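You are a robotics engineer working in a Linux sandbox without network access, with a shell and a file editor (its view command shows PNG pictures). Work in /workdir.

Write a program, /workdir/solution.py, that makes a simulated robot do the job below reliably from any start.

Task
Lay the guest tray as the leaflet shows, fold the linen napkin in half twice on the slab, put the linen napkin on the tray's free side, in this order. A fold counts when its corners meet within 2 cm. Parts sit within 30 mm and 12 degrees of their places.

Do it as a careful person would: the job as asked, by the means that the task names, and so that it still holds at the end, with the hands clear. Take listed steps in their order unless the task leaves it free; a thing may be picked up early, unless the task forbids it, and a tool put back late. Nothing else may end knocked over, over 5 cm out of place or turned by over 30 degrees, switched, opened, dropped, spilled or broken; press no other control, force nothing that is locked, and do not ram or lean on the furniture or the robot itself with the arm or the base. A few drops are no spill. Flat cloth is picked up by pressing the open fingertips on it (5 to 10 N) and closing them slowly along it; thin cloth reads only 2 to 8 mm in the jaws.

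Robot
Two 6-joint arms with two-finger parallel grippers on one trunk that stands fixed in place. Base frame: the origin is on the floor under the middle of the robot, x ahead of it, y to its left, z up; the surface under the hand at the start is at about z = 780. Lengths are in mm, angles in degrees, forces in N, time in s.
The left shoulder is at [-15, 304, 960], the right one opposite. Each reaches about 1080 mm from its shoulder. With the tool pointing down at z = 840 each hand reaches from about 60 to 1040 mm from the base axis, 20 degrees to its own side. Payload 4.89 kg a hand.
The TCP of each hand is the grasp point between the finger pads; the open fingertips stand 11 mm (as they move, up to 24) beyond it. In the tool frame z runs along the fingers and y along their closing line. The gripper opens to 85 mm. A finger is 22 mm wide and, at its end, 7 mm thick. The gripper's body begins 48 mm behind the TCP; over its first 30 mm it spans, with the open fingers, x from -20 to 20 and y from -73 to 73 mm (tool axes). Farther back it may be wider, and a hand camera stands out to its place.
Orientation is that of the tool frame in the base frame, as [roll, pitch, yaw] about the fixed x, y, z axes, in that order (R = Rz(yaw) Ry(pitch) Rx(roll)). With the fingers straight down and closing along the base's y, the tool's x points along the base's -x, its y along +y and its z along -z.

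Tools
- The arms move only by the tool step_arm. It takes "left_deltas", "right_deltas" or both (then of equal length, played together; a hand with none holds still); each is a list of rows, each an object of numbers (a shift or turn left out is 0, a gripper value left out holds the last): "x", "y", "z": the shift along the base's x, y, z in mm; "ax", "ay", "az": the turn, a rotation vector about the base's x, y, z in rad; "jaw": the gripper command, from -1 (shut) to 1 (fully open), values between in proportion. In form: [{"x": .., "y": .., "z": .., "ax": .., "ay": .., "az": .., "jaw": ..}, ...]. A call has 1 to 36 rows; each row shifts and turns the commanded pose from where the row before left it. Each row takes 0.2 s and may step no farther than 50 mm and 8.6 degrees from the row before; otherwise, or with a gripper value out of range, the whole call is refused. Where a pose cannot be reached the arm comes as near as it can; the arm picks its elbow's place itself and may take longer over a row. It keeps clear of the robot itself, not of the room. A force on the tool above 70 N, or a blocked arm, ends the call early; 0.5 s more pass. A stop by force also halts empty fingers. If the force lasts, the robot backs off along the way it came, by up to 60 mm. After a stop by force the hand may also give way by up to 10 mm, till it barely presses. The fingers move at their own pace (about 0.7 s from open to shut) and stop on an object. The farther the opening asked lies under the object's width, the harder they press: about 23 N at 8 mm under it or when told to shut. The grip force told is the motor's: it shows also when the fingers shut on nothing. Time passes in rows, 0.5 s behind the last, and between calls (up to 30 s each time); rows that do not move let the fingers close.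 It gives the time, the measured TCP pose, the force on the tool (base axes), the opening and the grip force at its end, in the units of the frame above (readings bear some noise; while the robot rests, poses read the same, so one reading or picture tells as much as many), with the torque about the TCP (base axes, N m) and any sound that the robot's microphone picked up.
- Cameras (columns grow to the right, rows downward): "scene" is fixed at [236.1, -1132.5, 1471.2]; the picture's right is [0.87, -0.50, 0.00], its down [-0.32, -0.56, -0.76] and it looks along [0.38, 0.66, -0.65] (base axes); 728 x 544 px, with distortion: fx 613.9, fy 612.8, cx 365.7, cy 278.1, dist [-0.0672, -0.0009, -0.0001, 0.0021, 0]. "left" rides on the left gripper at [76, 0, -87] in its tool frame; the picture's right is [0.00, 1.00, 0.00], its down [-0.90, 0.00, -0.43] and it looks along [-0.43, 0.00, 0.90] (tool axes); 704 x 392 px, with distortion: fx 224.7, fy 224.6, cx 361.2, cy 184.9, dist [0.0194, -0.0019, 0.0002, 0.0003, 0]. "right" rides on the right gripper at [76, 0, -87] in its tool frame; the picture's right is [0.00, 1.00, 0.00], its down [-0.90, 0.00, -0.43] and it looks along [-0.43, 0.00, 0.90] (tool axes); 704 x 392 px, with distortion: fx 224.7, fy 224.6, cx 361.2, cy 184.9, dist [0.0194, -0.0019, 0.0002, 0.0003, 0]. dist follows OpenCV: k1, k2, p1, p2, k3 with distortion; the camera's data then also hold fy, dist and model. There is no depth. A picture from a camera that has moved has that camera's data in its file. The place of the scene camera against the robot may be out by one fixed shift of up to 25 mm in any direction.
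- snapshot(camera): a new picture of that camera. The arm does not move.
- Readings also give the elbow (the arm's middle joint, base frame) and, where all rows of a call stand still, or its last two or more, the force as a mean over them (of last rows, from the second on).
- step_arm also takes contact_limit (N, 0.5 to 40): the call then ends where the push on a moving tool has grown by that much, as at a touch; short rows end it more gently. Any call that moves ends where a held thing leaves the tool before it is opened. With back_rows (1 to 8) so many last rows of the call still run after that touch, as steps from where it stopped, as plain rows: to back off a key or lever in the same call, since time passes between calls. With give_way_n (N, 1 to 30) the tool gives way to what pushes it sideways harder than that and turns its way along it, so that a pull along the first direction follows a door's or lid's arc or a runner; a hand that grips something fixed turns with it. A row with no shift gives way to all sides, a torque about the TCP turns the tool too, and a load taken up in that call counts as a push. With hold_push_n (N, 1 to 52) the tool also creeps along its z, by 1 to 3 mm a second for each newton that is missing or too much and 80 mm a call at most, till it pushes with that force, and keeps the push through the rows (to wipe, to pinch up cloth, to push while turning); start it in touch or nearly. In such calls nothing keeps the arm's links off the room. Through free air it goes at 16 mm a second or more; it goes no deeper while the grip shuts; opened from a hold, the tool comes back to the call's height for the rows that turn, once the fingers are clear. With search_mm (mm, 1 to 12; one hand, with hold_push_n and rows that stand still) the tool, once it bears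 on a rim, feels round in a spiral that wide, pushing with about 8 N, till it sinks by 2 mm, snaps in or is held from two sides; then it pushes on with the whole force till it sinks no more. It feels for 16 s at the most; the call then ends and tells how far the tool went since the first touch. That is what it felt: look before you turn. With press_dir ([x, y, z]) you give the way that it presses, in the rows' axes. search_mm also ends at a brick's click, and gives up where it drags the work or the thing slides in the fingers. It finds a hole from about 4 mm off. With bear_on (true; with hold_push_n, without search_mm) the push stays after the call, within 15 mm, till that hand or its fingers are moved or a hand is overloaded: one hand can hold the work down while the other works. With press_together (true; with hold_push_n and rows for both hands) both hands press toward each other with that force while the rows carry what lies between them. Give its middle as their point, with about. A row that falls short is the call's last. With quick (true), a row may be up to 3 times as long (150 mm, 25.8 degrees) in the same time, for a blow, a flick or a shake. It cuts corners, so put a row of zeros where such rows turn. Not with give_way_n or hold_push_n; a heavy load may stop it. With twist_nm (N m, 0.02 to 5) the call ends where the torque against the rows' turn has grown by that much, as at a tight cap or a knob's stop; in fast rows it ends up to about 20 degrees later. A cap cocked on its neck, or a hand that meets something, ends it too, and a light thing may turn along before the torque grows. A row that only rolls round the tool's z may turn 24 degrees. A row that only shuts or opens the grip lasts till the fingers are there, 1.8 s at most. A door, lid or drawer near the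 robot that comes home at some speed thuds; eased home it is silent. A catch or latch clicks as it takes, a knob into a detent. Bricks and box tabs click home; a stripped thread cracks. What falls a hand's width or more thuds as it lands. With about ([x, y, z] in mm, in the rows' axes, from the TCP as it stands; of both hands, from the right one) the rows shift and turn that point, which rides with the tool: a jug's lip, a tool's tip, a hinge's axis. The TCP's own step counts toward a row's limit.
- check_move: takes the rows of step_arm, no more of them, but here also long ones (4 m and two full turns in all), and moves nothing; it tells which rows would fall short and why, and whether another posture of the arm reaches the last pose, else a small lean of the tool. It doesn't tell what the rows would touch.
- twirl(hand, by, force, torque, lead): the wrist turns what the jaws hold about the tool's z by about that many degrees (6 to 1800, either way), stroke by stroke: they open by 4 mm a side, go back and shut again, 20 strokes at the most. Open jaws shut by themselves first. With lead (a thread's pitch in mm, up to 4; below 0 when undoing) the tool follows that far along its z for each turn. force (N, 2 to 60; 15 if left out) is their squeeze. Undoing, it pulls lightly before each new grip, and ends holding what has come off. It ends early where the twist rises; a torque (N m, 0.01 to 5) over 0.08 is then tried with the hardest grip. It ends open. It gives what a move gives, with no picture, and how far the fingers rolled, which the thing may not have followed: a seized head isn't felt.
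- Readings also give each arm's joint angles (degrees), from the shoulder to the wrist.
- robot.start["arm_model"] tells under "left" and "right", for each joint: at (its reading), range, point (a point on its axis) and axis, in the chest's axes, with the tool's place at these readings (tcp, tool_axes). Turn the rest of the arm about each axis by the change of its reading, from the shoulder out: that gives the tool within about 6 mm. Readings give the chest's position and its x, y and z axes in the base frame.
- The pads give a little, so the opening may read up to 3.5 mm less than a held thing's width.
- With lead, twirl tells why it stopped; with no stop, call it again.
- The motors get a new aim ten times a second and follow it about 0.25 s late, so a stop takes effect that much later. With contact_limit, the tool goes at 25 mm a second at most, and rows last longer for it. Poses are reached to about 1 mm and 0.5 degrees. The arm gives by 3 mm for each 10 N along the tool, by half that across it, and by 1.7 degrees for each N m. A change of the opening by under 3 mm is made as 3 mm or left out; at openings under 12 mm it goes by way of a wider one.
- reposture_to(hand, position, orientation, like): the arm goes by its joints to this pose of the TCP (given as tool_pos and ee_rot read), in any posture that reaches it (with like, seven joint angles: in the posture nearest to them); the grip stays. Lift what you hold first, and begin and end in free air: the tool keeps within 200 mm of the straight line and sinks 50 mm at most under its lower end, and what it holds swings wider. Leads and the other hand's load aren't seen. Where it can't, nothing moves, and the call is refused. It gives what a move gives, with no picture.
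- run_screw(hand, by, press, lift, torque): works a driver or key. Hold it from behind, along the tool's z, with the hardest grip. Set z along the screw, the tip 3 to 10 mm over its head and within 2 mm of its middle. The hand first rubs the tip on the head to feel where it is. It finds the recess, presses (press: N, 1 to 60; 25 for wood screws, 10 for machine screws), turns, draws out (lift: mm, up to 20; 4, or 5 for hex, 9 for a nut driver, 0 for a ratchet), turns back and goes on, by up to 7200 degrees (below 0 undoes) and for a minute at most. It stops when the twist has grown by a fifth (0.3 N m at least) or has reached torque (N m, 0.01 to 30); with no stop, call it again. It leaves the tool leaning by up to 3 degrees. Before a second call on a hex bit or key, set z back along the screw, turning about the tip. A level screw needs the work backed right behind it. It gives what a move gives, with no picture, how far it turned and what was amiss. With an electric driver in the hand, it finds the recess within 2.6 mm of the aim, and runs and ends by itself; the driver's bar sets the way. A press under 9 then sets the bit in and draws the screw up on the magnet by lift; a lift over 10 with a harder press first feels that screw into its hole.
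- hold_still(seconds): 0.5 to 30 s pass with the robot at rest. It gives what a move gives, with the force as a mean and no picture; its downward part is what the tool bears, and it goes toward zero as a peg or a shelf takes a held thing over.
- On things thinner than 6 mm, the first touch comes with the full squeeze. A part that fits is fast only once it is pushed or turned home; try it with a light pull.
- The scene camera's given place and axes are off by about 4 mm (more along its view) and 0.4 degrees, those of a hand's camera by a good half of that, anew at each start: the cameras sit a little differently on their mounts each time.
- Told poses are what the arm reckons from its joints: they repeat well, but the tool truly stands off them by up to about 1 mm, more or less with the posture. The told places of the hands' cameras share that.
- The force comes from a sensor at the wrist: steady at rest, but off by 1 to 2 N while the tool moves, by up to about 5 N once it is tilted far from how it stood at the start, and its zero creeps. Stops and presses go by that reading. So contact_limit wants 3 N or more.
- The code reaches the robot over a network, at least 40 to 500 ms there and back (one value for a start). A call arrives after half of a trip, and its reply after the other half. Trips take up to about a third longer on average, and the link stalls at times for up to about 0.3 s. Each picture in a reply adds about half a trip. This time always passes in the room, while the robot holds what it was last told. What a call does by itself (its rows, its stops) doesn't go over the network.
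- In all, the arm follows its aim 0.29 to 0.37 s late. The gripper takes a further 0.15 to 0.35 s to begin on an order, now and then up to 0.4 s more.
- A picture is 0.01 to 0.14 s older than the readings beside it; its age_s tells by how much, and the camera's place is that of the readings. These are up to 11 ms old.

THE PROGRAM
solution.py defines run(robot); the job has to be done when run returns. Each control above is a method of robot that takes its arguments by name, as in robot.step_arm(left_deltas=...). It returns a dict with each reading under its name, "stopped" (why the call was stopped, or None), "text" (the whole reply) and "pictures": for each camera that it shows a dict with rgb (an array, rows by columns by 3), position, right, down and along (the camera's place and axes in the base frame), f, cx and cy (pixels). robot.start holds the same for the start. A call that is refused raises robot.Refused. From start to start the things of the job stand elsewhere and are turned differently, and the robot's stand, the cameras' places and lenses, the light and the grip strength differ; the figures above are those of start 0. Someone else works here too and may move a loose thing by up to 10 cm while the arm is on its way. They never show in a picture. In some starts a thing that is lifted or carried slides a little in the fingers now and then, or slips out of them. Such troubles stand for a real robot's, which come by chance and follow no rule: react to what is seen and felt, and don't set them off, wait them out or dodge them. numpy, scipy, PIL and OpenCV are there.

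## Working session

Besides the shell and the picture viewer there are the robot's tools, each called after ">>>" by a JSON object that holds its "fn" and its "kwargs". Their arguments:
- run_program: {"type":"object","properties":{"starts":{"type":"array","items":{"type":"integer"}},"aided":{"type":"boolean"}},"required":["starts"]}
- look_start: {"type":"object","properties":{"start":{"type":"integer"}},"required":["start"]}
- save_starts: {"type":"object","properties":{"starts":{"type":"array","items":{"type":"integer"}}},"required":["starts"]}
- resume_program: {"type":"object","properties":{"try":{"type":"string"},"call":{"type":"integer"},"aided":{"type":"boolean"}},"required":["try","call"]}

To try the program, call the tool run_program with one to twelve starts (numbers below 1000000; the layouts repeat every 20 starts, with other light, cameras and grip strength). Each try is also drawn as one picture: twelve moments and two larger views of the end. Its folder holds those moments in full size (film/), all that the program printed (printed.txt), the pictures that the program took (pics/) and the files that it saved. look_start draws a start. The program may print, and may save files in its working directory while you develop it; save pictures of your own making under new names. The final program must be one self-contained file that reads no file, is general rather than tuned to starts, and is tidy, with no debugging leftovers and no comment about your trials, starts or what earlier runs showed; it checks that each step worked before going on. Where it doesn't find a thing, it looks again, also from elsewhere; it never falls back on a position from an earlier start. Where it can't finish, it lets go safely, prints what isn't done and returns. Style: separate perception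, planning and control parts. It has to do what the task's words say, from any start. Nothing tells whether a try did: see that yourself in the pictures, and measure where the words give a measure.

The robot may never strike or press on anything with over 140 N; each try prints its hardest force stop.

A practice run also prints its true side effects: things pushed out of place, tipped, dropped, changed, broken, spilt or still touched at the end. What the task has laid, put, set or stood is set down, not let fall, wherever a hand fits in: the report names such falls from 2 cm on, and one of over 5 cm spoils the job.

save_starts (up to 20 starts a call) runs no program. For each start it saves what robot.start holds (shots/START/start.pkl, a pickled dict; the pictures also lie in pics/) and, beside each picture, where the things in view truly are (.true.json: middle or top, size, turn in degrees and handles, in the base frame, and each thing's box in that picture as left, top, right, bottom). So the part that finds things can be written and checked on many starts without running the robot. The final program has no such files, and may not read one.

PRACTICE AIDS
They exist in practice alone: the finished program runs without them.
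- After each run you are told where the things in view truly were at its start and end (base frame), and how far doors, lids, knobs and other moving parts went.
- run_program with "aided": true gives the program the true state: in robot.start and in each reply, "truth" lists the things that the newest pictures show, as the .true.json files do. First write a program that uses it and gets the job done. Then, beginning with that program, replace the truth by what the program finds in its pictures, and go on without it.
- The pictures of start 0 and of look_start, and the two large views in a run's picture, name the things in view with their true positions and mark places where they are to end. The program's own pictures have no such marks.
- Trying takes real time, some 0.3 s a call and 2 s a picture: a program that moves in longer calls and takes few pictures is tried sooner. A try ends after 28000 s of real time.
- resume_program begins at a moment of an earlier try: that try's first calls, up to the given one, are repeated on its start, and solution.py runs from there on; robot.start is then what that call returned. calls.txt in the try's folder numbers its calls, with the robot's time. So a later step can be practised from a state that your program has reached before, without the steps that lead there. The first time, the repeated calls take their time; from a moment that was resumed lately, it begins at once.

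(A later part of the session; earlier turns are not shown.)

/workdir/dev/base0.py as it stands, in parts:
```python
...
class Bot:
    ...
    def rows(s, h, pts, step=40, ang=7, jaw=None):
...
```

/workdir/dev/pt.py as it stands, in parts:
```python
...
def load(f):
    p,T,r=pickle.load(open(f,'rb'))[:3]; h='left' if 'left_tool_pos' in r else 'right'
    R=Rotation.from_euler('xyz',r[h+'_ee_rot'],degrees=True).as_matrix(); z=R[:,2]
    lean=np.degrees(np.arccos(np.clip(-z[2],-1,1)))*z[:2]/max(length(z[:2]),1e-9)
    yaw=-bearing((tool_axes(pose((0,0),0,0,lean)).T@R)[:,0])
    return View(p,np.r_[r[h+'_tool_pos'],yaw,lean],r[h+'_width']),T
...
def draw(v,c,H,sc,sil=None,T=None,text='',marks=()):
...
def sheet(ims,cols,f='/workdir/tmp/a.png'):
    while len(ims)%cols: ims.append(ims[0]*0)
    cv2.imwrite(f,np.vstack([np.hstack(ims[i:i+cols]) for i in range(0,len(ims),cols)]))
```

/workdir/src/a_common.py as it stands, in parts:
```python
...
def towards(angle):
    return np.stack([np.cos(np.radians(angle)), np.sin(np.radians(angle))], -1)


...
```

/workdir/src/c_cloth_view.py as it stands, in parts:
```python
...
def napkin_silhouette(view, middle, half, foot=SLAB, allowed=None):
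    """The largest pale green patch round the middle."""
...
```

```bash
cd /workdir && cat > dev/seq.py <<'E'
# python dev/seq.py batch starts... -> rows of napkin pictures with planned grips
import sys,re; sys.path.insert(0,'/workdir/dev')
from pt import *
batch=sys.argv[1]; rows=[]; H=210; sc=float(sys.argv[2])
for s in sys.argv[3:]:
    d=f'/workdir/runs/{batch}_start{s}'; ev=pickle.load(open(d+'/events.pkl','rb')); ims=[]
    dr=[e for e in ev if e[1]=='DRAPE']
    fs=sorted(glob.glob(d+'/p[0-9]*.pkl'))
    for n,tag,D in [(e[2],e[3],e[4]) for e in dr]+[(len(fs),'end',None)]:
        v,T=load(fs[n-1]); nap=[t for t in T if t['name']=='linen napkin']
        c=np.array(nap[0]['centre'][:2]) if nap else np.array([550,100])
        sil=napkin_silhouette(v,c,260)
        im=draw(v,c,H,sc,None,T,f'{s} {tag}')
        px=lambda p:(int((c[1]+H-p[1])/sc),int((c[0]+H-p[0])/sc))
        for h,g in (D['grips'].items() if D else ()):
            g=np.array(g); u=towards(g[2]+90)*D['opening']/2
            cv2.line(im,px(g[:2]-u),px(g[:2]+u),(255,0,0),2)
        ims.append(im)
    rows.append(ims)
n=max(map(len,rows))
sheet([im for r in rows for im in r+[r[0]*0]*(n-len(r))],n)
E
python dev/seq.py 043 2.1 40 42 44 45 49 50
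```

```text
(no output)
```

View /workdir/tmp/a.png

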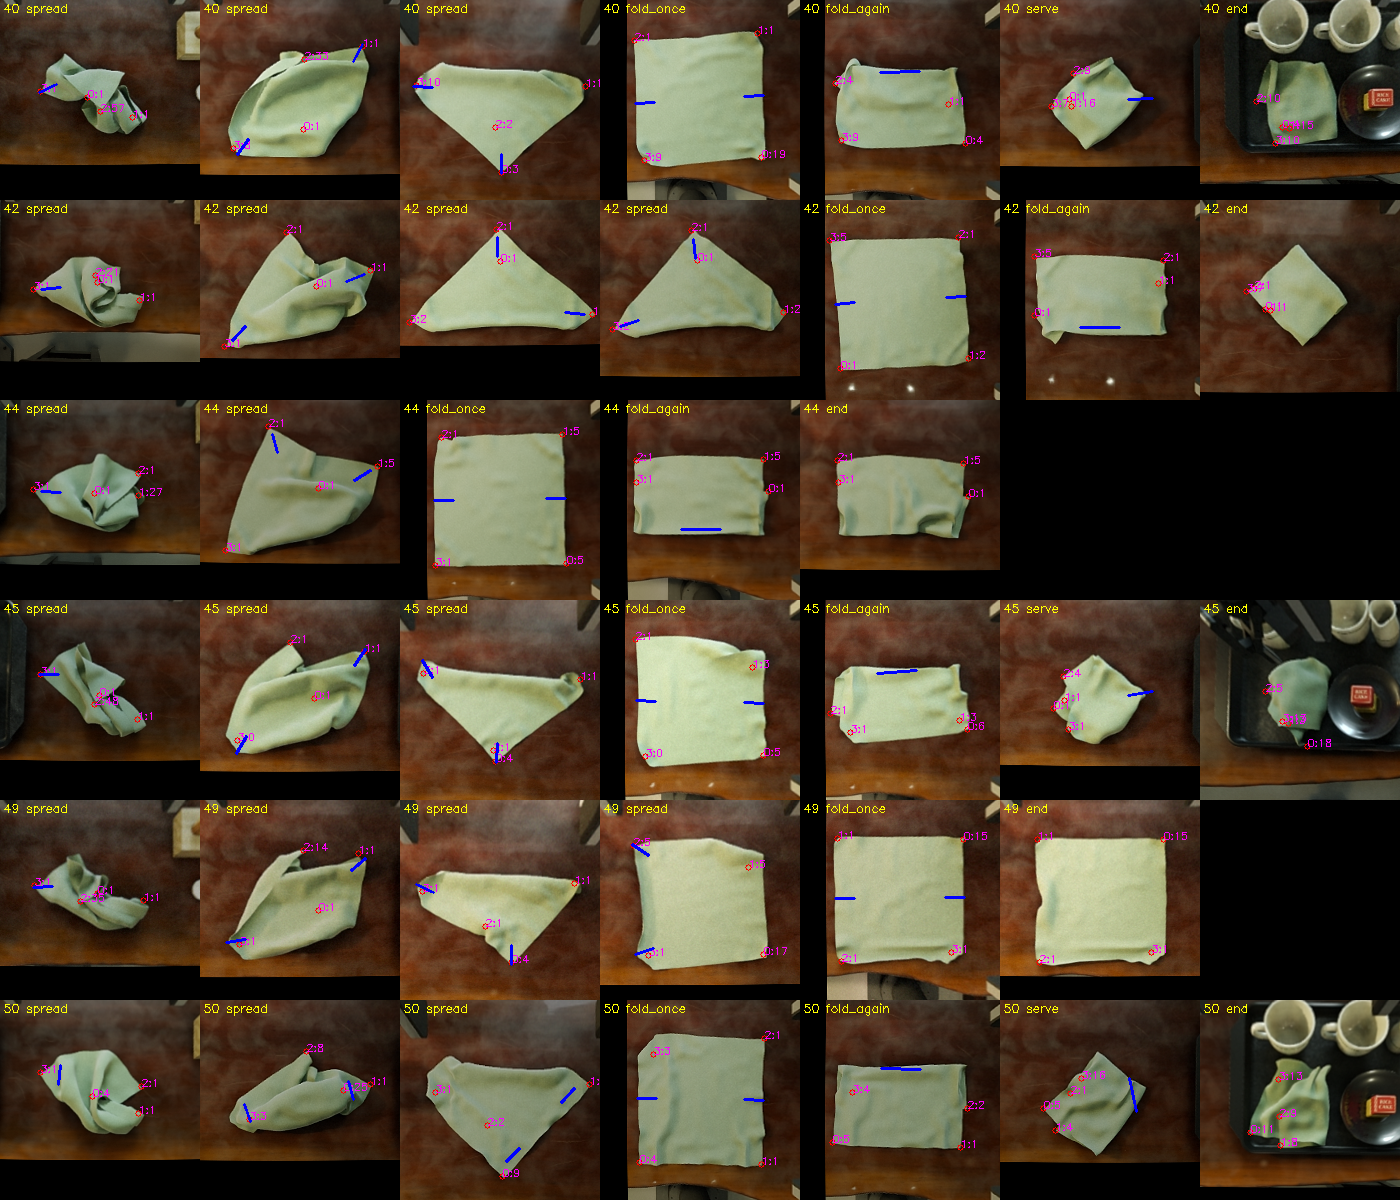

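```bash
cd /workdir && cat > dev/ev.py <<'E'
import sys,pickle,numpy as np
np.set_printoptions(precision=0,suppress=True,linewidth=250)
d=sys.argv[1]; tag=sys.argv[2]
for e in pickle.load(open(f'/workdir/runs/{d}/events.pkl','rb')):
    if e[1]=='DRAPE':
        if e[3]==tag: print('DRAPE',{k:v for k,v in e[4].items()})
    elif e[1]==tag: print(round(e[0],1),{h[0]:(np.round(v[0]).astype(int).tolist(),np.round(v[1]).astype(int).tolist(),v[2]) for h,v in e[2].items()},e[3])
E
python dev/ev.py 043_start44 fold_once | tail -11; python dev/ev.py 043_start40 fold_once | tail -10; grep -A12 -E "hang" runs/023_start3/printed.txt | head -30;  head -30 runs/019_start3/printed.txt
```

```text
380.7 {'l': ([632, 128, 1073], [-180, 0, 90], 85.2), 'r': ([420, -540, 1111], [180, 0, -180], 85.2)} [[498, 3, 785], [770, 11, 785], [763, 265, 781], [495, 278, 781]]
DRAPE {'grips': {'left': (np.float64(631.0573853628435), np.float64(258.7304354174949), np.float64(0.8499973876824214)), 'right': (np.float64(634.5297407996699), np.float64(24.686520946607615), np.float64(0.8499973876824427))}, 'tail': np.float64(0.849997387682393), 'end': array([552., 148.]), 'heading': 180, 'hang': 112, 'drag': 40, 'opening': 40, 'height': 40, 'pitch': 10, 'tilt': 0, 'floor': 780.0}
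386.5 {'l': ([631, 259, 873], [180, 0, -180], 39.6), 'r': ([634, 25, 872], [180, 0, -179], 40.0)} [[498, 3, 785], [770, 11, 785], [763, 265, 781], [495, 278, 781]]
388.3 {'l': ([631, 259, 807], [-180, 0, -179], 39.6), 'r': ([635, 25, 807], [-180, 0, -179], 40.0)} [[498, 3, 785], [770, 11, 785], [763, 265, 781], [495, 278, 781]]
395.6 {'l': ([631, 256, 805], [-179, 0, -179], 2.0), 'r': ([635, 26, 805], [179, 0, -179], 2.0)} [[509, -3, 782], [763, 9, 784], [760, 272, 781], [499, 274, 781]]
397.5 {'l': ([631, 256, 805], [-179, 0, -179], 2.0), 'r': ([635, 26, 805], [179, 0, -179], 2.0)} [[509, -3, 782], [763, 9, 784], [760, 272, 781], [499, 274, 781]]
400.9 {'l': ([724, 264, 957], [-180, 0, -180], 2.0), 'r': ([723, 33, 955], [-180, 0, 180], 2.0)} [[708, 7, 845], [767, 16, 841], [772, 284, 842], [704, 280, 834]]
404.5 {'l': ([548, 265, 811], [-180, 10, 180], 2.0), 'r': ([548, 32, 812], [180, 10, 180], 2.0)} [[611, 4, 781], [678, 14, 784], [678, 282, 781], [630, 281, 781]]
407.5 {'l': ([547, 262, 811], [-179, 10, 180], 30.0), 'r': ([547, 34, 812], [179, 10, 180], 30.0)} [[611, 4, 781], [678, 14, 785], [677, 282, 781], [630, 281, 781]]
409.7 {'l': ([542, 268, 899], [180, 10, 180], 30.0), 'r': ([542, 27, 898], [-180, 10, 180], 30.0)} [[611, 4, 781], [678, 14, 785], [677, 282, 781], [630, 281, 781]]
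414.3 {'l': ([615, 149, 1094], [180, 0, -180], 85.2), 'r': ([420, -540, 1110], [180, 0, -180], 85.2)} [[611, 4, 781], [678, 14, 785], [677, 282, 781], [630, 281, 781]]
DRAPE {'grips': {'left': (np.float64(589.3136060916529), np.float64(183.78917415186612), np.float64(3.371151734598115)), 'right': (np.float64(602.770702365083), np.float64(-44.66238609391782), np.float64(3.371151734598193))}, 'tail': np.float64(183.3711517345982), 'end': array([659.,  61.]), 'heading': 0, 'hang': 112, 'drag': 40, 'opening': 40, 'height': 40, 'pitch': 10, 'tilt': 0, 'floor': 780.0}
346.8 {'l': ([588, 183, 873], [180, 0, -177], 40.1), 'r': ([602, -44, 874], [180, 0, -177], 40.1)} [[475, -60, 799], [735, -52, 781], [721, 207, 781], [467, 186, 789]]
348.4 {'l': ([589, 184, 809], [180, 0, -177], 40.1), 'r': ([603, -45, 808], [180, 0, -177], 40.1)} [[475, -60, 799], [735, -52, 781], [721, 207, 781], [467, 186, 789]]
358.2 {'l': ([590, 183, 806], [-180, 0, -177], 4.1), 'r': ([604, -43, 805], [180, 0, -176], 2.0)} [[476, -74, 785], [732, -50, 781], [715, 215, 781], [468, 184, 789]]
359.7 {'l': ([589, 183, 806], [-180, 0, -177], 2.0), 'r': ([604, -44, 805], [180, 0, -176], 2.0)} [[476, -74, 785], [732, -50, 781], [715, 215, 781], [468, 184, 789]]
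362.9 {'l': ([487, 175, 955], [-180, 0, 180], 2.0), 'r': ([487, -53, 956], [180, 0, -180], 2.0)} [[434, -75, 840], [514, -63, 839], [545, 199, 853], [448, 179, 842]]
366.3 {'l': ([663, 175, 811], [180, -10, -180], 2.0), 'r': ([663, -54, 811], [-180, -10, 180], 2.0)} [[532, -78, 784], [612, -42, 781], [653, 199, 783], [536, 183, 790]]
368.5 {'l': ([663, 174, 810], [180, -10, -180], 29.9), 'r': ([663, -53, 811], [180, -10, 180], 29.9)} [[531, -78, 784], [613, -42, 781], [657, 196, 785], [536, 183, 789]]
370.3 {'l': ([670, 177, 901], [180, -10, 180], 29.9), 'r': ([670, -54, 900], [-180, -10, 180], 29.9)} [[531, -78, 784], [613, -42, 781], [657, 196, 784], [536, 183, 789]]
375.4 {'l': ([612, 61, 1093], [180, 0, -180], 85.3), 'r': ([420, -540, 1109], [-180, 0, -180], 85.3)} [[531, -78, 784], [613, -42, 781], [657, 196, 784], [536, 183, 789]]
hang 336.2 corners [[421, 38, 806], [363, 292, 812], [392, 301, 807], [431, 38, 808]] open 0.1 top 941.0
w [2.0, 1.7]
room [102.  71. 131.]
laid 340.1 corners [[477, 49, 784], [437, 307, 796], [432, 309, 781], [480, 48, 783]] open 0.48 top 797.0
open 341.7 corners [[477, 50, 783], [436, 307, 795], [432, 309, 781], [479, 48, 783]] open 0.5 top 797.0
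free 343.3 corners [[477, 50, 784], [436, 307, 795], [432, 309, 781], [479, 48, 783]] open 0.5 top 797.0
fold1 349.1 corners [[477, 50, 784], [436, 307, 795], [432, 309, 781], [479, 48, 783]] open 0.5 top 797.0
[[  0. 260. 263.   3.]
 [260.   0.  15. 263.]
 [263.  15.   0. 265.]
 [  3. 263. 265.   0.]]
pinched [(3.3, 9.1)]
test 75 8 364.1 [484.4 183.  818.6   9.8   0.6  -0.1] F [-0.2 -0.2 -0.3] w 2.6 8.8
variant 0
pinch 296.5 [582.2 329.  805.3 -90.2  -0.1   0. ] F [-1.35 -0.06  6.99] w 2.3 3.7
pinch 296.5 [582.6 102.5 805.2  89.8   0.2  -0. ] F [-0.26  0.05  6.75] w 2.0 8.5
pinched 298.1 [582.2 329.  805.4 -90.2  -0.1   0. ] F [-1.21  0.07  5.02] w 2.3 3.7
pinched 298.1 [582.6 102.5 805.2  89.8   0.2  -0. ] F [0.02 0.02 6.87] w 2.0 8.8
   held left 2.3 []
   held right 2.0 []
hang 302.0 corners [[597, 61, 804], [398, 227, 818], [417, 257, 807], [605, 69, 807]] open 0.1 top 941.0
hang 302.0 [425.2 235.3 952.2 -45.1   0.    0.1] F [ 0.  -0.1  0.1] w 2.3 3.7
hang 302.0 [585.   74.5 950.6 135.1   0.   -0.3] F [0.3 0.8 0. ] w 2.0 8.4
SHORT left [-40.7 -40.3  57.5   0.3  14.   14.1] ['w 10 (row 10: joint 3 at its end (1 is at the shoulder); short by 19.0 mm and 4.0 degrees)']
SHORT right [-51.9 -52.3  64.4   0.1  17.3  17. ] ['w 10 (row 10: joint 3 at its end (1 is at the shoulder); short by 19.0 mm and 4.0 degrees)']
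laid 305.1 corners [[616, 82, 781], [442, 269, 797], [434, 275, 781], [623, 88, 781]] open 0.37 top 865.0
open 306.7 corners [[619, 84, 781], [447, 272, 801], [436, 275, 781], [622, 88, 781]] open 0.5 top 801.0
SHORT left [ 0.4 -0.2 17.3 -0.5  0.   0.1] ['row 1 (row 1: joint 3 at its end (1 is at the shoulder); short by 26.0 mm and 0.0 degrees)']
SHORT right [-6.  -6.1 -0.1  0.   0.   0. ] ['row 1 (row 1: joint 3 at its end (1 is at the shoulder); short by 26.0 mm and 0.0 degrees)']
free 307.7 corners [[619, 84, 781], [447, 272, 801], [436, 275, 781], [622, 88, 781]] open 0.5 top 801.0
SHORT right [ 266.8  406.2 -108.6  135.1  -10.6  -10.9] ['row 1 (row 1: joint 3 at its end (1 is at the shoulder); short by 24.0 mm and 0.0 degrees)']
SHORT left [-32.2  18.9  -9.6  -9.2  -2.7  -2.7] [' arm can: row 8 (row 8: the arm would meet the other arm; short by 9.0 mm and 2.0 degrees)']
fold1 311.2 corners [[619, 84, 781], [447, 272, 801], [436, 275, 781], [622, 88, 781]] open 0.5 top 801.0
[[  0. 256. 265.   5.]
 [256.   0.  23. 255.]
 [265.  23.   0. 264.]
 [  5. 255. 264.   0.]]
pinch 326.5 [ 619.   259.6  807.3 -134.7   -8.4   -8.1] F [-0.84  0.83  7.18] w 3.3 8.6
pinch 326.5 [537.8 186.3 807.3  44.1   8.7   8.6] F [1.05 0.06 7.11] w 2.3 7.5
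pinched 328.2 [ 619.2  259.7  807.3 -134.7   -8.7   -8.2] F [-1.29  0.13  5.11] w 3.3 8.9
pinched 328.2 [537.9 186.5 807.4  44.1   8.6   8.5] F [ 1.31 -0.61  5.56] w 2.0 6.3
   held left 3.3 []
   held right 2.0 []
```

```bash
cd /workdir && for s in 42 45 50 49; do python dev/ev.py 043_start$s fold_once | tail -8 | head -5 | cut -c1-200; echo; done; grep -n -A14 "def pinch3" dev/*.py | cut -c1-220; tail -22 runs/023_start3/solution.py | cut -c1-220
```

```text
409.7 {'l': ([562, 223, 808], [180, 0, -176], 40.0), 'r': ([576, -11, 807], [-180, 0, -177], 40.0)} [[426, 233, 781], [447, -36, 782], [700, -16, 781], [695, 256, 785]]
416.6 {'l': ([562, 220, 806], [-179, 0, -177], 2.0), 'r': ([577, -8, 805], [179, 0, -176], 2.0)} [[429, 237, 781], [452, -36, 781], [700, -19, 781], [692, 254, 786]]
418.2 {'l': ([562, 220, 806], [-180, 0, -177], 2.0), 'r': ([577, -8, 805], [179, 0, -176], 2.0)} [[428, 237, 781], [452, -36, 781], [700, -19, 781], [692, 254, 786]]
421.4 {'l': ([660, 228, 956], [-180, 0, -180], 2.0), 'r': ([660, -2, 955], [180, 0, 180], 2.0)} [[616, 255, 840], [637, -11, 837], [698, -25, 846], [680, 245, 829]]
425.1 {'l': ([485, 229, 812], [-180, 10, 180], 2.0), 'r': ([486, -3, 812], [180, 10, -180], 2.0)} [[497, 250, 782], [559, -10, 781], [611, -21, 781], [619, 249, 786]]

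401.3 {'l': ([574, 222, 808], [180, 0, 179], 40.3), 'r': ([570, -4, 808], [180, 0, 179], 40.0)} [[459, -24, 785], [644, -1, 783], [704, 246, 781], [457, 225, 780]]
412.7 {'l': ([574, 220, 805], [-180, 0, 179], 7.2), 'r': ([570, -2, 805], [180, 0, 179], 2.0)} [[463, -28, 785], [641, 4, 783], [699, 251, 781], [457, 225, 780]]
414.6 {'l': ([574, 220, 806], [-180, 0, 179], 6.8), 'r': ([570, -2, 805], [180, 0, 179], 2.0)} [[463, -28, 785], [641, 4, 783], [699, 251, 781], [457, 225, 780]]
418.0 {'l': ([448, 219, 956], [-180, 0, -180], 7.6), 'r': ([447, -7, 956], [180, 0, 180], 2.0)} [[434, -33, 863], [464, 0, 826], [467, 251, 832], [431, 219, 831]]
421.6 {'l': ([625, 218, 811], [-180, -10, 180], 7.6), 'r': ([624, -7, 810], [180, -10, -180], 2.0)} [[516, -33, 786], [532, -13, 783], [546, 257, 781], [507, 215, 780]]

359.0 {'l': ([558, 183, 807], [-180, 0, 179], 40.0), 'r': ([555, -41, 808], [180, 0, 179], 40.0)} [[423, 200, 784], [419, -58, 781], [684, -64, 781], [651, 170, 783]]
368.6 {'l': ([559, 182, 805], [-180, 0, 179], 2.0), 'r': ([556, -40, 806], [180, 0, 179], 2.0)} [[427, 210, 786], [419, -59, 781], [681, -69, 781], [648, 170, 782]]
370.1 {'l': ([559, 182, 805], [-180, 0, 179], 2.0), 'r': ([555, -40, 806], [180, 0, 179], 2.0)} [[427, 210, 786], [419, -59, 781], [681, -69, 781], [648, 170, 782]]
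373.3 {'l': ([442, 184, 956], [180, 0, 180], 2.0), 'r': ([443, -40, 955], [180, 0, 180], 2.0)} [[394, 210, 837], [416, -52, 829], [455, -67, 846], [458, 182, 860]]
376.7 {'l': ([619, 184, 811], [180, -10, -180], 2.0), 'r': ([619, -39, 811], [-180, -10, -180], 2.0)} [[485, 213, 784], [478, -58, 781], [556, -69, 785], [589, 171, 782]]

DRAPE {'grips': {'left': (np.float64(534.4641689383639), np.float64(260.66201625760954), np.float64(0.751575495041088)), 'right': (np.float64(537.4884083389843), np.float64(30.124676365193523), np.flo
507.8 {'l': ([534, 260, 873], [180, 0, -180], 40.3), 'r': ([537, 31, 873], [180, 0, -179], 40.0)} [[660, 13, 795], [661, 277, 781], [403, 268, 781], [421, 38, 781]]
509.7 {'l': ([534, 261, 807], [-180, 0, -179], 40.3), 'r': ([538, 31, 807], [180, 0, -179], 40.0)} [[660, 13, 795], [661, 277, 781], [403, 268, 781], [421, 38, 781]]
515.1 {'l': ([535, 260, 805], [-180, 0, -179], 8.8), 'r': ([538, 30, 805], [180, 0, -179], 0.0)} [[657, 24, 795], [656, 288, 781], [402, 286, 781], [424, 48, 781]]
517.0 {'l': ([535, 261, 805], [-180, 0, -179], 8.8), 'r': ([538, 30, 805], [180, 0, -179], 0.0)} [[657, 24, 795], [656, 288, 781], [402, 287, 781], [424, 48, 781]]

dev/base1.py:165:def pinch3(b, grips, w=40, f=7):
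dev/base1.py-166-    hs = list(grips)
dev/base1.py-167-    b.move({h: [atz(b.cmd[h], max(b.cmd[h][2], 860)), atz(grips[h], 860), atz(grips[h], 780 + ext(w) + 4)] for h in hs}, jaws={h: w for h in hs}, step=[40, 40, 20])
dev/base1.py-168-    ws = [w] * 5 + list(np.arange(w - 6, 11, -6)) + [0] * 5
dev/base1.py-169-    b.last = b.r.step_arm(**{h + '_deltas': [{'jaw': jaw(x)} for x in ws] for h in hs}, hold_push_n=f)
dev/base1.py-170-    for h in hs: b.cmd[h] = b.meas(h)
dev/base1.py-171-    b.move({h: [up(b.cmd[h], 1)] * 4 for h in hs}, jaws={h: 0 for h in hs})
dev/base1.py-172-    print('pinched', [(b.last[h + '_width'], b.last[h + '_grip_force']) for h in hs])
dev/base1.py-173-def iron2(b, spots, inside=45, w=70, f=5):
dev/base1.py-174-    g = {h: P(np.array(c) - d2(a) * inside, 808, b.cmd[h][3] + wrap(a + 90 - b.cmd[h][3], 180)) for h, (c, a) in spots.items()}
dev/base1.py-175-    b.move({h: [atz(b.cmd[h], max(b.cmd[h][2], 850)), atz(p, 850), p] for h, p in g.items()}, jaws={h: 0 for h in g})
dev/base1.py-176-    b.last = b.r.step_arm(**{h + '_deltas': [{}] * 4 + [{'jaw': jaw(x)} for x in np.arange(14, w + 1, 7)] + [{}] * 4 for h in g}, hold_push_n=f)
dev/base1.py-177-    for h in g: b.cmd[h] = b.meas(h)
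dev/base1.py-178-    b.move({h: [atz(b.cmd[h], 850)] for h in g}); nst(b, 'ironed')
dev/base1.py-179-def arc2(p0, p1, n=10, rise=0.8):
    p, T = b.snap(h, tag); b.last['truth'] = T; nst(b, tag)
def run(robot):
    b = Bot(robot); v = variant(); print('variant', v)
    b.last['truth'] = b.snap('left', 'flat')[1]
    def press(h, i, a, inside, f, n):
        c = corners(b)[i]; p = P(c - d2(a) * inside, 812, wrap(a + 90, 180))
        b.go(h, atz(b.cmd[h], max(b.cmd[h][2], 850)), atz(p, 850), p, w=0, step=[40, 40, 10])
        push(b, h, f, [{}] * n); z = nap(b)['own_corners'][i]
        b.go(h, atz(p, 850)); print('press', i, inside, f, n, z, nap(b)['own_corners'][i])
    for ins in (4, 18, 32): press('left', 1, 135, ins, 15, 6)
    press('left', 3, -45, 5, 15, 25)
    b.go('left', P((580, 330), 900, -90))
    C = corners(b); mid = C.mean(0); phi = ang(C[1] + C[2] - C[0] - C[3])
    side = 1; phi1 = 100; d = side * d2(phi1 - 90); ctr = np.array([520, 190.])
    lift_fold(b, mid, 226, phi, ctr + 55 * d, phi1, side, pitch=10)
    far(b, ctr, 'fold1'); print(spread_of(b))
    C = corners(b); e = d2(phi1); L = C[np.argsort(C @ e)]; A, B = L[:2].mean(0), L[2:].mean(0)
    for t, w, f in ((.5, 75, 8), (.2, 45, 16), (.78, 60, 14)):
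        pinch3(b, {'left': P(A + (B - A) * t + d * 30, 0, 10)}, w, f)
        p = b.cmd['left']; b.go('left', up(p, 15)); b.st('left', f'test {w} {f}')
        b.go('left', up(p, 2)); push(b, 'left', 5, [{}] * 3 + [{'jaw': jaw(x)} for x in np.arange(14, w + 1, 7)] + [{}] * 3); b.go('left', atz(p, 860))
    far(b, ctr, 'fold2'); print(spread_of(b))
```

```bash
cd /workdir && cat > tmp/t7.py <<'E'
import pickle,glob,sys
for s in range(40,52):
    out=[]
    for f in sorted(glob.glob(f'runs/043_start{s}/p[0-9]*.pkl')):
        if not any(k in f for k in('spread','fold','serve')): continue
        T=pickle.load(open(f,'rb'))[1]; n=[t for t in T if t['name']=='linen napkin']
        if n: out.append(f"{f.split('_')[-1][:3]}:{n[0]['foot_top_z'][1]-780:.0f}")
    print(s,*out)
print(n)
E
python tmp/t7.py; python dev/seq.py 043 2.6 41 43 46 47 48 51
```

```text
Traceback (most recent call last):
  File "/workdir/tmp/t7.py", line 7, in <module>
    if n: out.append(f"{f.split('_')[-1][:3]}:{n[0]['foot_top_z'][1]-780:.0f}")
                                               ~~~~^^^^^^^^^^^^^^
KeyError: 'foot_top_z'
```

View /workdir/tmp/a.png

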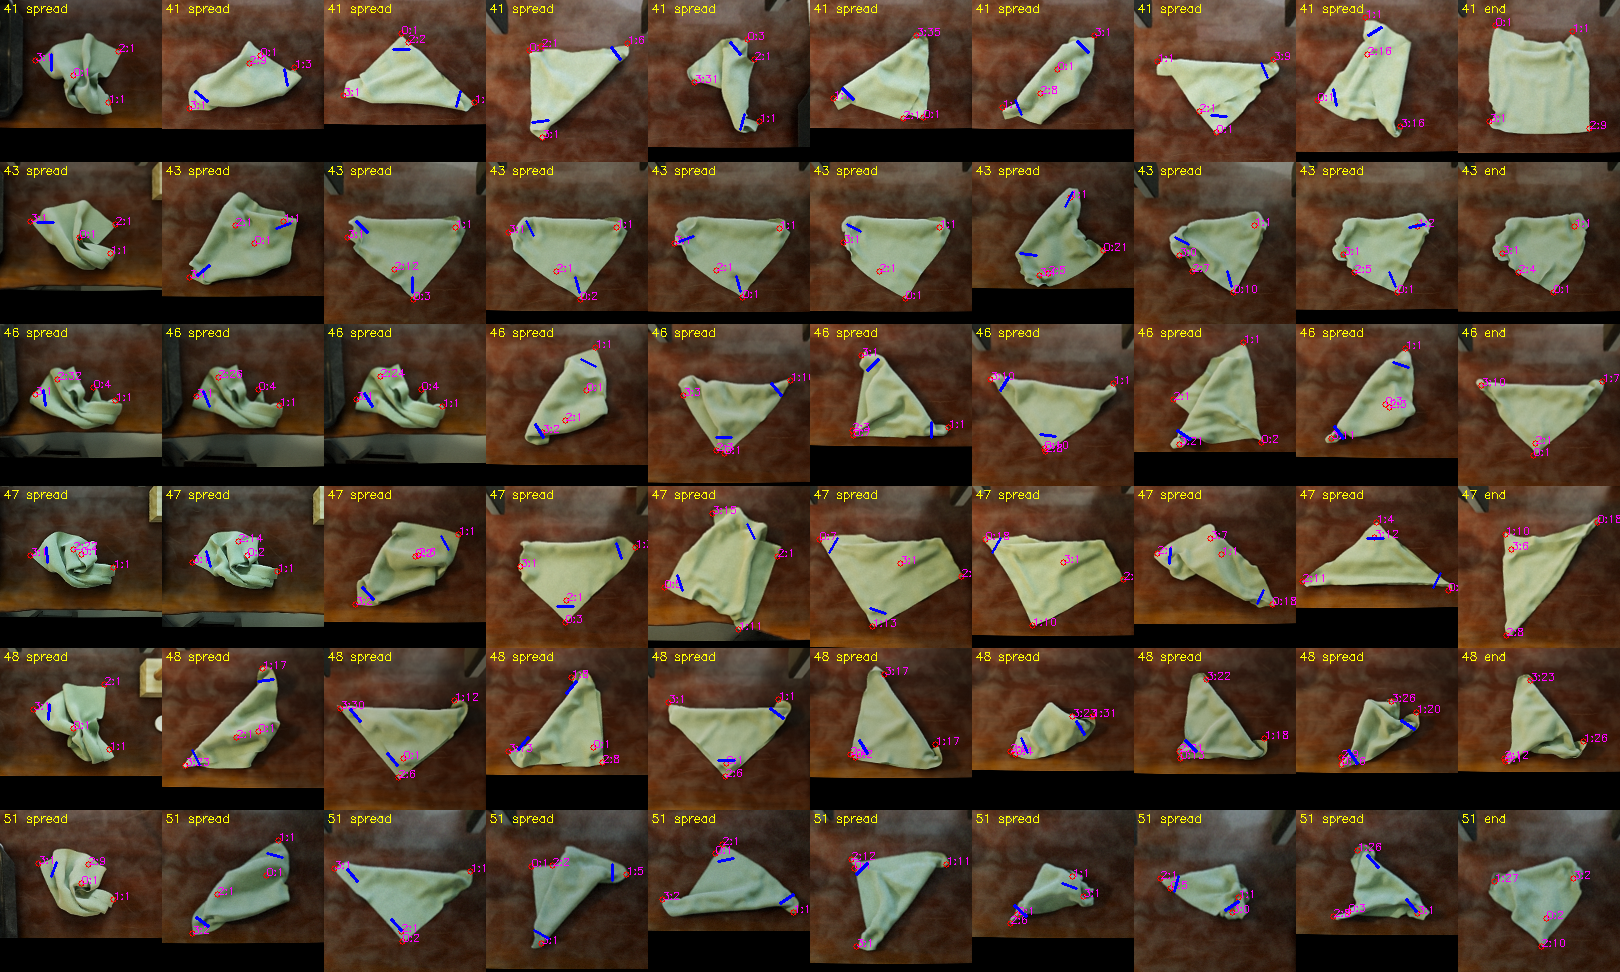

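```bash
cd /workdir && cat > tmp/t7.py <<'E'
import pickle,glob,sys
for s in range(40,52):
    out=[]
    for f in sorted(glob.glob(f'runs/043_start{s}/p[0-9]*.pkl')):
        if not any(k in f for k in('spread','fold','serve')): continue
        T=pickle.load(open(f,'rb'))[1]; n=[t for t in T if t['name']=='linen napkin']
        if n: out.append(f"{f.split('_')[-1][:3]}:{n[0]['top']-780:.0f}" if 'top' in n[0] else str(n[0]))
    print(s,*out[:12 if 'top' in n[0] else 1])
E
python tmp/t7.py; grep -n -A6 "def nst" dev/base1.py; grep -h -E "^hang|^fold1|^laid" runs/0{19,20,21,22,23}_start3/printed.txt | cut -c1-150
```

```text
40 {'name': 'linen napkin', 'centre': [593.0, 18.0, 789.0], 'corners': [[706.0, -114.0, 781.0], [646.0, 98.0, 791.0], [492.0, 157.0, 788.0], [485.0, -34.0, 793.0]], 'top_z': 814.0, 'own_corners': [[532.0, 10.0, 781.0], [706.0, -114.0, 781.0], [678.0, 8.0, 813.0], [492.0, 157.0, 788.0]], 'lies_open': 0.64}
41 {'name': 'linen napkin', 'centre': [504.0, 171.0, 794.0], 'corners': [[606.0, 153.0, 800.0], [473.0, 313.0, 781.0], [432.0, 310.0, 781.0], [518.0, 21.0, 783.0]], 'top_z': 827.0, 'own_corners': [[569.0, 126.0, 781.0], [538.0, 36.0, 783.0], [550.0, 154.0, 789.0], [432.0, 310.0, 781.0]], 'lies_open': 0.38}
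42 {'name': 'linen napkin', 'centre': [502.0, 88.0, 793.0], 'corners': [[643.0, 117.0, 781.0], [404.0, 247.0, 781.0], [440.0, 27.0, 794.0], [564.0, -61.0, 781.0]], 'top_z': 831.0, 'own_corners': [[530.0, 54.0, 781.0], [564.0, -61.0, 781.0], [643.0, 117.0, 781.0], [404.0, 247.0, 781.0]], 'lies_open': 0.57}
43 {'name': 'linen napkin', 'centre': [516.0, 225.0, 788.0], 'corners': [[643.0, 239.0, 793.0], [425.0, 364.0, 781.0], [460.0, 119.0, 782.0], [578.0, 91.0, 786.0]], 'top_z': 807.0, 'own_corners': [[515.0, 195.0, 781.0], [572.0, 120.0, 781.0], [560.0, 245.0, 781.0], [425.0, 364.0, 781.0]], 'lies_open': 0.55}
44 {'name': 'linen napkin', 'centre': [573.0, 126.0, 788.0], 'corners': [[727.0, 192.0, 781.0], [468.0, 283.0, 781.0], [526.0, 23.0, 781.0], [644.0, -36.0, 785.0]], 'top_z': 813.0, 'own_corners': [[598.0, 88.0, 781.0], [644.0, -36.0, 785.0], [727.0, 192.0, 781.0], [468.0, 283.0, 781.0]], 'lies_open': 0.68}
45 {'name': 'linen napkin', 'centre': [549.0, 62.0, 789.0], 'corners': [[651.0, -74.0, 781.0], [578.0, 182.0, 781.0], [442.0, 191.0, 790.0], [521.0, -54.0, 782.0]], 'top_z': 815.0, 'own_corners': [[552.0, 31.0, 781.0], [651.0, -74.0, 781.0], [670.0, 81.0, 781.0], [464.0, 194.0, 780.0]], 'lies_open': 0.61}
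46 {'name': 'linen napkin', 'centre': [385.0, -620.0, 793.0], 'corners': [[465.0, -530.0, 789.0], [382.0, -487.0, 783.0], [330.0, -689.0, 800.0], [384.0, -715.0, 781.0]], 'top_z': 830.0, 'own_corners': [[424.0, -661.0, 784.0], [384.0, -715.0, 781.0], [456.0, -558.0, 806.0], [407.0, -499.0, 781.0]], 'lies_open': 0.27}
47 {'name': 'linen napkin', 'centre': [479.0, -679.0, 796.0], 'corners': [[565.0, -605.0, 785.0], [491.0, -548.0, 781.0], [426.0, -747.0, 798.0], [466.0, -769.0, 781.0]], 'top_z': 829.0, 'own_corners': [[508.0, -690.0, 782.0], [466.0, -769.0, 781.0], [545.0, -668.0, 794.0], [491.0, -548.0, 781.0]], 'lies_open': 0.28}
48 {'name': 'linen napkin', 'centre': [593.0, 31.0, 791.0], 'corners': [[750.0, -19.0, 797.0], [507.0, 182.0, 792.0], [496.0, 39.0, 789.0], [700.0, -53.0, 802.0]], 'top_z': 821.0, 'own_corners': [[587.0, -10.0, 781.0], [750.0, -19.0, 797.0], [571.0, 47.0, 781.0], [498.0, 179.0, 803.0]], 'lies_open': 0.4}
49 {'name': 'linen napkin', 'centre': [538.0, 111.0, 790.0], 'corners': [[635.0, -12.0, 781.0], [579.0, 199.0, 789.0], [420.0, 232.0, 786.0], [485.0, 1.0, 789.0]], 'top_z': 815.0, 'own_corners': [[515.0, 72.0, 781.0], [635.0, -12.0, 781.0], [641.0, 104.0, 794.0], [444.0, 239.0, 781.0]], 'lies_open': 0.55}
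50 {'name': 'linen napkin', 'centre': [521.0, 27.0, 795.0], 'corners': [[622.0, 14.0, 788.0], [489.0, 176.0, 783.0], [454.0, 128.0, 781.0], [553.0, -121.0, 781.0]], 'top_z': 829.0, 'own_corners': [[540.0, -65.0, 805.0], [553.0, -121.0, 781.0], [622.0, 14.0, 788.0], [480.0, 133.0, 783.0]], 'lies_open': 0.39}
51 {'name': 'linen napkin', 'centre': [512.0, 181.0, 792.0], 'corners': [[642.0, 87.0, 781.0], [454.0, 308.0, 786.0], [400.0, 312.0, 782.0], [489.0, 66.0, 793.0]], 'top_z': 824.0, 'own_corners': [[551.0, 120.0, 781.0], [642.0, 87.0, 781.0], [503.0, 247.0, 781.0], [400.0, 312.0, 782.0]], 'lies_open': 0.41}
77:def nst(b, tag):
78-    try:
79-        n = nap(b); print(tag, b.last['clock'], 'corners', [[int(v) for v in c] for c in n['own_corners']], 'open', n['lies_open'], 'top', n['top_z'])
80-    except Exception as e: print(tag, 'no truth')
81-def pinch(b, grips, w=30, f=7):
82-    hs = list(grips)
83-    b.move({h: [atz(b.cmd[h], max(b.cmd[h][2], 880)), atz(grips[h], 880), atz(grips[h], 780 + ext(w) + 6)] for h in hs}, jaws={h: w for h in hs}, step=[40, 40, 20])
hang 302.0 corners [[597, 61, 804], [398, 227, 818], [417, 257, 807], [605, 69, 807]] open 0.1 top 941.0
hang 302.0 [425.2 235.3 952.2 -45.1   0.    0.1] F [ 0.  -0.1  0.1] w 2.3 3.7
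hang 302.0 [585.   74.5 950.6 135.1   0.   -0.3] F [0.3 0.8 0. ] w 2.0 8.4
laid 305.1 corners [[616, 82, 781], [442, 269, 797], [434, 275, 781], [623, 88, 781]] open 0.37 top 865.0
fold1 311.2 corners [[619, 84, 781], [447, 272, 801], [436, 275, 781], [622, 88, 781]] open 0.5 top 801.0
hang 331.8 corners [[482, 135, 809], [437, 145, 812], [475, 176, 781], [483, 176, 781]] open 0.09 top 941.0
hang 331.8 [469.6 254.6 952.  -90.4   0.  -12.4] F [ 0.5  0.  -0.2] w 3.3 8.5
hang 331.8 [469.5 144.2 950.4  89.8   0.1  11.9] F [ 1.5 -0.3 -0.6] w 2.0 6.0
laid 336.1 corners [[529, 130, 784], [524, 142, 798], [490, 176, 781], [532, 197, 780]] open 0.28 top 806.0
hang 301.9 corners [[715, 183, 803], [557, 385, 819], [580, 410, 807], [725, 188, 807]] open 0.1 top 941.0
hang 301.9 [589.2 391.5 951.9 -56.1   0.1  -0.2] F [-0.7 -0.2 -0.5] w 2.3 3.7
hang 301.9 [705.8 196.8 950.  122.1   0.3  -0.1] F [ 0.2 -0.2  0.3] w 2.0 8.4
laid 303.2 corners [[721, 183, 802], [559, 384, 807], [584, 408, 797], [727, 186, 806]] open 0.09 top 937.0
fold1 312.6 corners [[716, 169, 789], [561, 364, 794], [593, 397, 781], [729, 220, 782]] open 0.3 top 826.0
hang 327.0 corners [[716, 169, 789], [561, 364, 794], [593, 397, 781], [729, 220, 782]] open 0.3 top 826.0
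hang 327.0 [470.  200.1 954.3 -90.2   0.1  -0. ] F [-0.5  0.  -0.7] w 0.0 21.8
laid 331.1 corners [[714, 168, 790], [562, 364, 794], [593, 397, 781], [729, 220, 781]] open 0.32 top 814.0
hang 302.6 corners [[501, 12, 804], [318, 194, 818], [340, 222, 807], [511, 20, 808]] open 0.1 top 941.0
laid 306.8 corners [[543, 48, 783], [387, 252, 802], [373, 251, 781], [546, 49, 781]] open 0.49 top 802.0
fold1 313.5 corners [[543, 48, 783], [386, 251, 802], [373, 251, 781], [545, 49, 781]] open 0.5 top 802.0
hang 322.2 corners [[543, 48, 783], [386, 251, 802], [373, 251, 781], [545, 49, 781]] open 0.5 top 802.0
laid 327.8 corners [[543, 48, 783], [386, 251, 802], [373, 251, 781], [545, 49, 781]] open 0.5 top 802.0
hang 300.8 corners [[652, 83, 804], [581, 331, 817], [613, 344, 807], [662, 83, 808]] open 0.09 top 941.0
laid 304.6 corners [[584, 66, 793], [531, 304, 781], [553, 333, 790], [587, 76, 812]] open 0.48 top 812.0
fold1 314.9 corners [[585, 66, 793], [531, 304, 781], [553, 333, 790], [588, 77, 812]] open 0.5 top 812.0
hang 336.9 corners [[433, 157, 781], [411, 179, 789], [370, 255, 818], [421, 238, 818]] open 0.13 top 962.0
laid 340.7 corners [[440, 155, 783], [414, 170, 781], [441, 269, 783], [457, 257, 784]] open 0.32 top 824.0
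hang 336.2 corners [[421, 38, 806], [363, 292, 812], [392, 301, 807], [431, 38, 808]] open 0.1 top 941.0
laid 340.1 corners [[477, 49, 784], [437, 307, 796], [432, 309, 781], [480, 48, 783]] open 0.48 top 797.0
fold1 349.1 corners [[477, 50, 784], [436, 307, 795], [432, 309, 781], [479, 48, 783]] open 0.5 top 797.0
```

```bash
cd /workdir && ls runs/043_start44/film runs/043_start40/film runs/043_start42/film runs/043_start45/film runs/043_start50/film; grep -n -B1 -A3 "hold_push" runs/043_start44/calls.txt | tail -12 | cut -c1-400; grep -n -A1 -B1 "hold_push" runs/023_start3/calls.txt | sed -n '1,200p' | tail -42 | cut -c1-160
```

```text
runs/043_start40/film:
00_0s.png
01_28s.png
02_50s.png
03_81s.png
04_107s.png
05_132s.png
06_166s.png
07_196s.png
08_254s.png
09_316s.png
10_379s.png
11_460s.png

runs/043_start42/film:
00_0s.png
01_28s.png
02_56s.png
03_76s.png
04_99s.png
05_132s.png
06_167s.png
07_212s.png
08_271s.png
09_320s.png
10_402s.png
11_484s.png

runs/043_start44/film:
00_0s.png
01_27s.png
02_50s.png
03_74s.png
04_100s.png
05_127s.png
06_153s.png
07_194s.png
08_246s.png
09_308s.png
10_370s.png
11_457s.png

runs/043_start45/film:
00_0s.png
01_27s.png
02_55s.png
03_73s.png
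04_99s.png
05_131s.png
06_170s.png
07_218s.png
08_276s.png
09_329s.png
10_413s.png
11_509s.png

runs/043_start50/film:
00_0s.png
01_24s.png
02_51s.png
03_81s.png
04_107s.png
05_137s.png
06_166s.png
07_209s.png
08_267s.png
09_337s.png
10_400s.png
11_475s.png
```

```bash
cd /workdir && for s in 42 44 43 45 49; do echo == $s; sed -n '/LAID rice/,/DONE spread/p' runs/043_start$s/log.txt | grep -E "DRAPE|pinch|laid|free|guarded" | sed 's/ end .*//; s/DRAPE spread/D/' | cut -c1-150 | head -19; done
```

```text
== 42
[244] D {'right': [354.0, -660.0, 4.0]} tail -86
[255]   pinch [2.0] [[368, -756, 781], [330, -845, 781], [393, -751, 808], [351, -641, 781]]
[271]   laid True [2.0] [[532, 54, 781], [571, -66, 781], [631, 101, 809], [432, 211, 781]]
[278]   free [[530, 54, 781], [564, -61, 781], [643, 117, 781], [404, 247, 781]]
[283] D {'right': [549.0, -28.0, 23.0], 'left': [431.0, 215.0, 46.0]} tail 387
[304]   pinch [2.0, 2.0] [[520, 33, 781], [562, -46, 782], [651, 179, 781], [419, 231, 781]]
[313]     guarded False [[2.6, 84.0, -0.8], [-2.8, -84.0, 0.1]] [2.0, 2.0]
[319]   laid True [2.0, 2.0] [[556, 115, 781], [451, -57, 781], [621, 119, 781], [456, 278, 781]]
[326]   free [[554, 107, 781], [443, -88, 783], [623, 114, 781], [427, 298, 782]]
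[330] D {'left': [585.0, 112.0, -89.0], 'right': [446.0, -50.0, -6.0]} tail 138
[343]   pinch [0.3, 1.7] [[563, 103, 780], [448, -67, 781], [599, 113, 780], [418, 279, 783]]
[343]   laid False [0.3, 1.7] [[563, 103, 780], [448, -67, 781], [599, 113, 780], [418, 279, 783]]
[348]   free [[563, 101, 781], [452, -80, 782], [625, 113, 781], [418, 280, 782]]
[352] D {'right': [587.0, 107.0, 96.0], 'left': [430.0, 244.0, 18.0]} tail 231
[367]   pinch [1.7, 2.0] [[581, 104, 780], [461, -73, 782], [605, 112, 780], [422, 261, 782]]
[375]     guarded False [[2.9, 99.2, -2.6], [-2.7, -99.6, 0.3]] [1.7, 2.0]
[381]   laid True [1.7, 2.0] [[427, 234, 781], [443, -35, 781], [669, 1, 781], [675, 230, 781]]
[388]   free [[426, 233, 781], [447, -36, 782], [700, -16, 781], [695, 256, 785]]
== 44
[280] D {'right': [533.0, -612.0, -5.0]} tail -95
[292]   pinch [1.6] [[530, -703, 781], [523, -794, 807], [570, -797, 781], [534, -593, 781]]
[308]   laid True [1.6] [[604, 85, 781], [654, -36, 787], [730, 172, 781], [492, 252, 781]]
[316]   free [[598, 88, 781], [644, -36, 785], [727, 192, 781], [468, 283, 781]]
[321] D {'right': [624.0, -6.0, 31.0], 'left': [692.0, 179.0, -73.0]} tail 160
[342]   pinch [2.0, 1.6] [[599, 86, 781], [635, -20, 781], [704, 183, 780], [475, 280, 781]]
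[351]     guarded False [[-0.1, 94.8, -1.3], [0.7, -95.3, -0.3]] [2.0, 1.6]
[358]   laid True [2.0, 1.6] [[496, 3, 787], [741, 32, 781], [751, 254, 781], [491, 276, 781]]
[365]   free [[498, 3, 785], [770, 11, 785], [763, 265, 781], [495, 278, 781]]
== 43
[217] D {'right': [477.0, -529.0, -3.0]} tail -93
[228]   pinch [2.1] [[439, -616, 781], [397, -699, 781], [476, -711, 781], [478, -504, 781]]
[244]   laid True [2.1] [[515, 195, 781], [572, 120, 781], [561, 246, 781], [432, 357, 781]]
[247]   free [[515, 195, 781], [572, 120, 781], [560, 245, 781], [425, 364, 781]]
[253] D {'right': [560.0, 119.0, 20.0], 'left': [444.0, 328.0, 38.0]} tail 209
[276]   pinch [4.4, 2.1] [[518, 192, 780], [579, 123, 780], [559, 242, 781], [429, 346, 781]]
[283]     guarded False [[0.2, 92.6, -1.2], [-0.6, -92.3, -0.2]] [2.3, 2.1]
[288]   laid True [2.3, 2.1] [[471, 235, 782], [654, 123, 783], [549, 286, 793], [631, 394, 781]]
[292]   free [[470, 234, 783], [658, 126, 781], [547, 284, 792], [631, 406, 781]]
[298] D {'right': [506.0, 236.0, -89.0], 'left': [657.0, 368.0, -44.0]} tail 307
[312]   pinch [0.0, 2.3] [[495, 234, 780], [655, 135, 781], [542, 293, 781], [655, 404, 783]]
[312]   laid False [0.0, 2.3] [[495, 234, 780], [655, 135, 781], [542, 293, 781], [655, 404, 783]]
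[316]   free [[469, 229, 782], [655, 135, 781], [541, 291, 781], [643, 417, 781]]
[322] D {'right': [506.0, 237.0, -76.0], 'left': [653.0, 361.0, -60.0]} tail 305
[342]   pinch [0.0, 6.1] [[492, 234, 780], [654, 135, 781], [546, 302, 781], [618, 408, 781]]
[342]   laid False [0.0, 6.1] [[492, 234, 780], [654, 135, 781], [546, 302, 781], [618, 408, 781]]
[346]   free [[475, 233, 781], [654, 135, 781], [545, 301, 781], [616, 410, 781]]
[351] D {'right': [511.0, 243.0, 104.0], 'left': [628.0, 378.0, 19.0]} tail 322
[366]   pinch [0.0, 2.3] [[494, 238, 780], [657, 149, 781], [541, 305, 782], [621, 387, 780]]
== 45
[255] D {'right': [556.0, -613.0, 2.0]} tail -88
[268]   pinch [2.0] [[513, -721, 781], [463, -800, 781], [489, -698, 813], [557, -614, 780]]
[283]   laid True [2.0] [[552, 31, 781], [651, -74, 781], [670, 80, 781], [466, 191, 788]]
[290]   free [[552, 31, 781], [651, -74, 781], [670, 81, 781], [464, 194, 780]]
[295] D {'right': [637.0, -64.0, 58.0], 'left': [455.0, 185.0, 61.0]} tail 218
[312]   pinch [2.0, 1.6] [[551, 30, 780], [642, -56, 780], [678, 96, 781], [461, 195, 782]]
[322]     guarded False [[2.9, 87.8, -1.2], [-2.4, -87.8, -0.7]] [2.0, 1.6]
[327]   laid True [2.0, 1.6] [[490, 117, 784], [658, -53, 785], [511, 121, 781], [676, 272, 786]]
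[335]   free [[491, 117, 784], [664, -62, 781], [514, 121, 781], [677, 268, 781]]
[339] D {'right': [509.0, 114.0, 87.0], 'left': [686.0, 260.0, -60.0]} tail 307
[357]   pinch [1.6, 1.6] [[510, 115, 787], [676, -37, 781], [514, 124, 780], [682, 267, 781]]
[365]     guarded False [[-5.7, 99.2, -2.6], [5.8, -99.6, -0.2]] [1.6, 1.6]
[371]   laid True [1.6, 1.6] [[475, -5, 793], [645, -2, 784], [706, 246, 781], [458, 218, 786]]
[378]   free [[459, -24, 785], [644, -1, 783], [704, 246, 781], [457, 225, 780]]
== 49
[274] D {'right': [523.0, -635.0, 2.0]} tail -88
[287]   pinch [1.9] [[511, -749, 781], [485, -847, 781], [495, -709, 812], [524, -635, 781]]
[304]   laid True [1.9] [[515, 76, 781], [635, -12, 781], [640, 102, 794], [447, 236, 787]]
[311]   free [[515, 72, 781], [635, -12, 781], [641, 104, 794], [444, 239, 781]]
[317] D {'right': [612.0, -12.0, 40.0], 'left': [452.0, 245.0, 10.0]} tail 211
[339]   pinch [4.5, 1.6] [[513, 68, 781], [619, -9, 780], [668, 150, 804], [442, 243, 782]]
[348]     guarded False [[-1.3, 94.1, -1.0], [1.4, -93.0, -0.0]] [2.4, 1.6]
[354]   laid True [2.4, 1.6] [[486, 121, 784], [644, -4, 785], [561, 172, 781], [627, 307, 789]]
[361]   free [[484, 119, 784], [651, -13, 781], [561, 174, 781], [633, 305, 781]]
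[366] D {'right': [501.0, 119.0, -87.0], 'left': [641.0, 301.0, -25.0]} tail 321
[382]   pinch [1.6, 1.6] [[502, 121, 796], [663, -10, 781], [557, 178, 780], [631, 304, 780]]
[391]     guarded False [[-3.6, 96.7, -0.8], [3.2, -95.5, -1.4]] [1.6, 1.6]
[397]   laid True [1.6, 1.6] [[452, 37, 802], [628, 56, 785], [673, 297, 786], [440, 262, 785]]
[404]   free [[443, 23, 797], [627, 56, 785], [673, 297, 785], [441, 265, 781]]
[409] D {'left': [663.0, 281.0, -33.0], 'right': [450.0, 274.0, 21.0]} tail -88
[429]   pinch [1.6, 1.6] [[438, 43, 797], [623, 70, 786], [663, 281, 801], [443, 272, 782]]
[470]     guarded False [[-35.6, -41.8, -131.8], [-155.8, 194.3, -156.3]] [1.6, 1.6]
[478]   laid True [1.6, 1.6] [[661, 13, 795], [662, 277, 781], [420, 251, 807], [428, 40, 788]]
[485]   free [[660, 13, 795], [661, 277, 781], [403, 268, 781], [421, 38, 781]]
```

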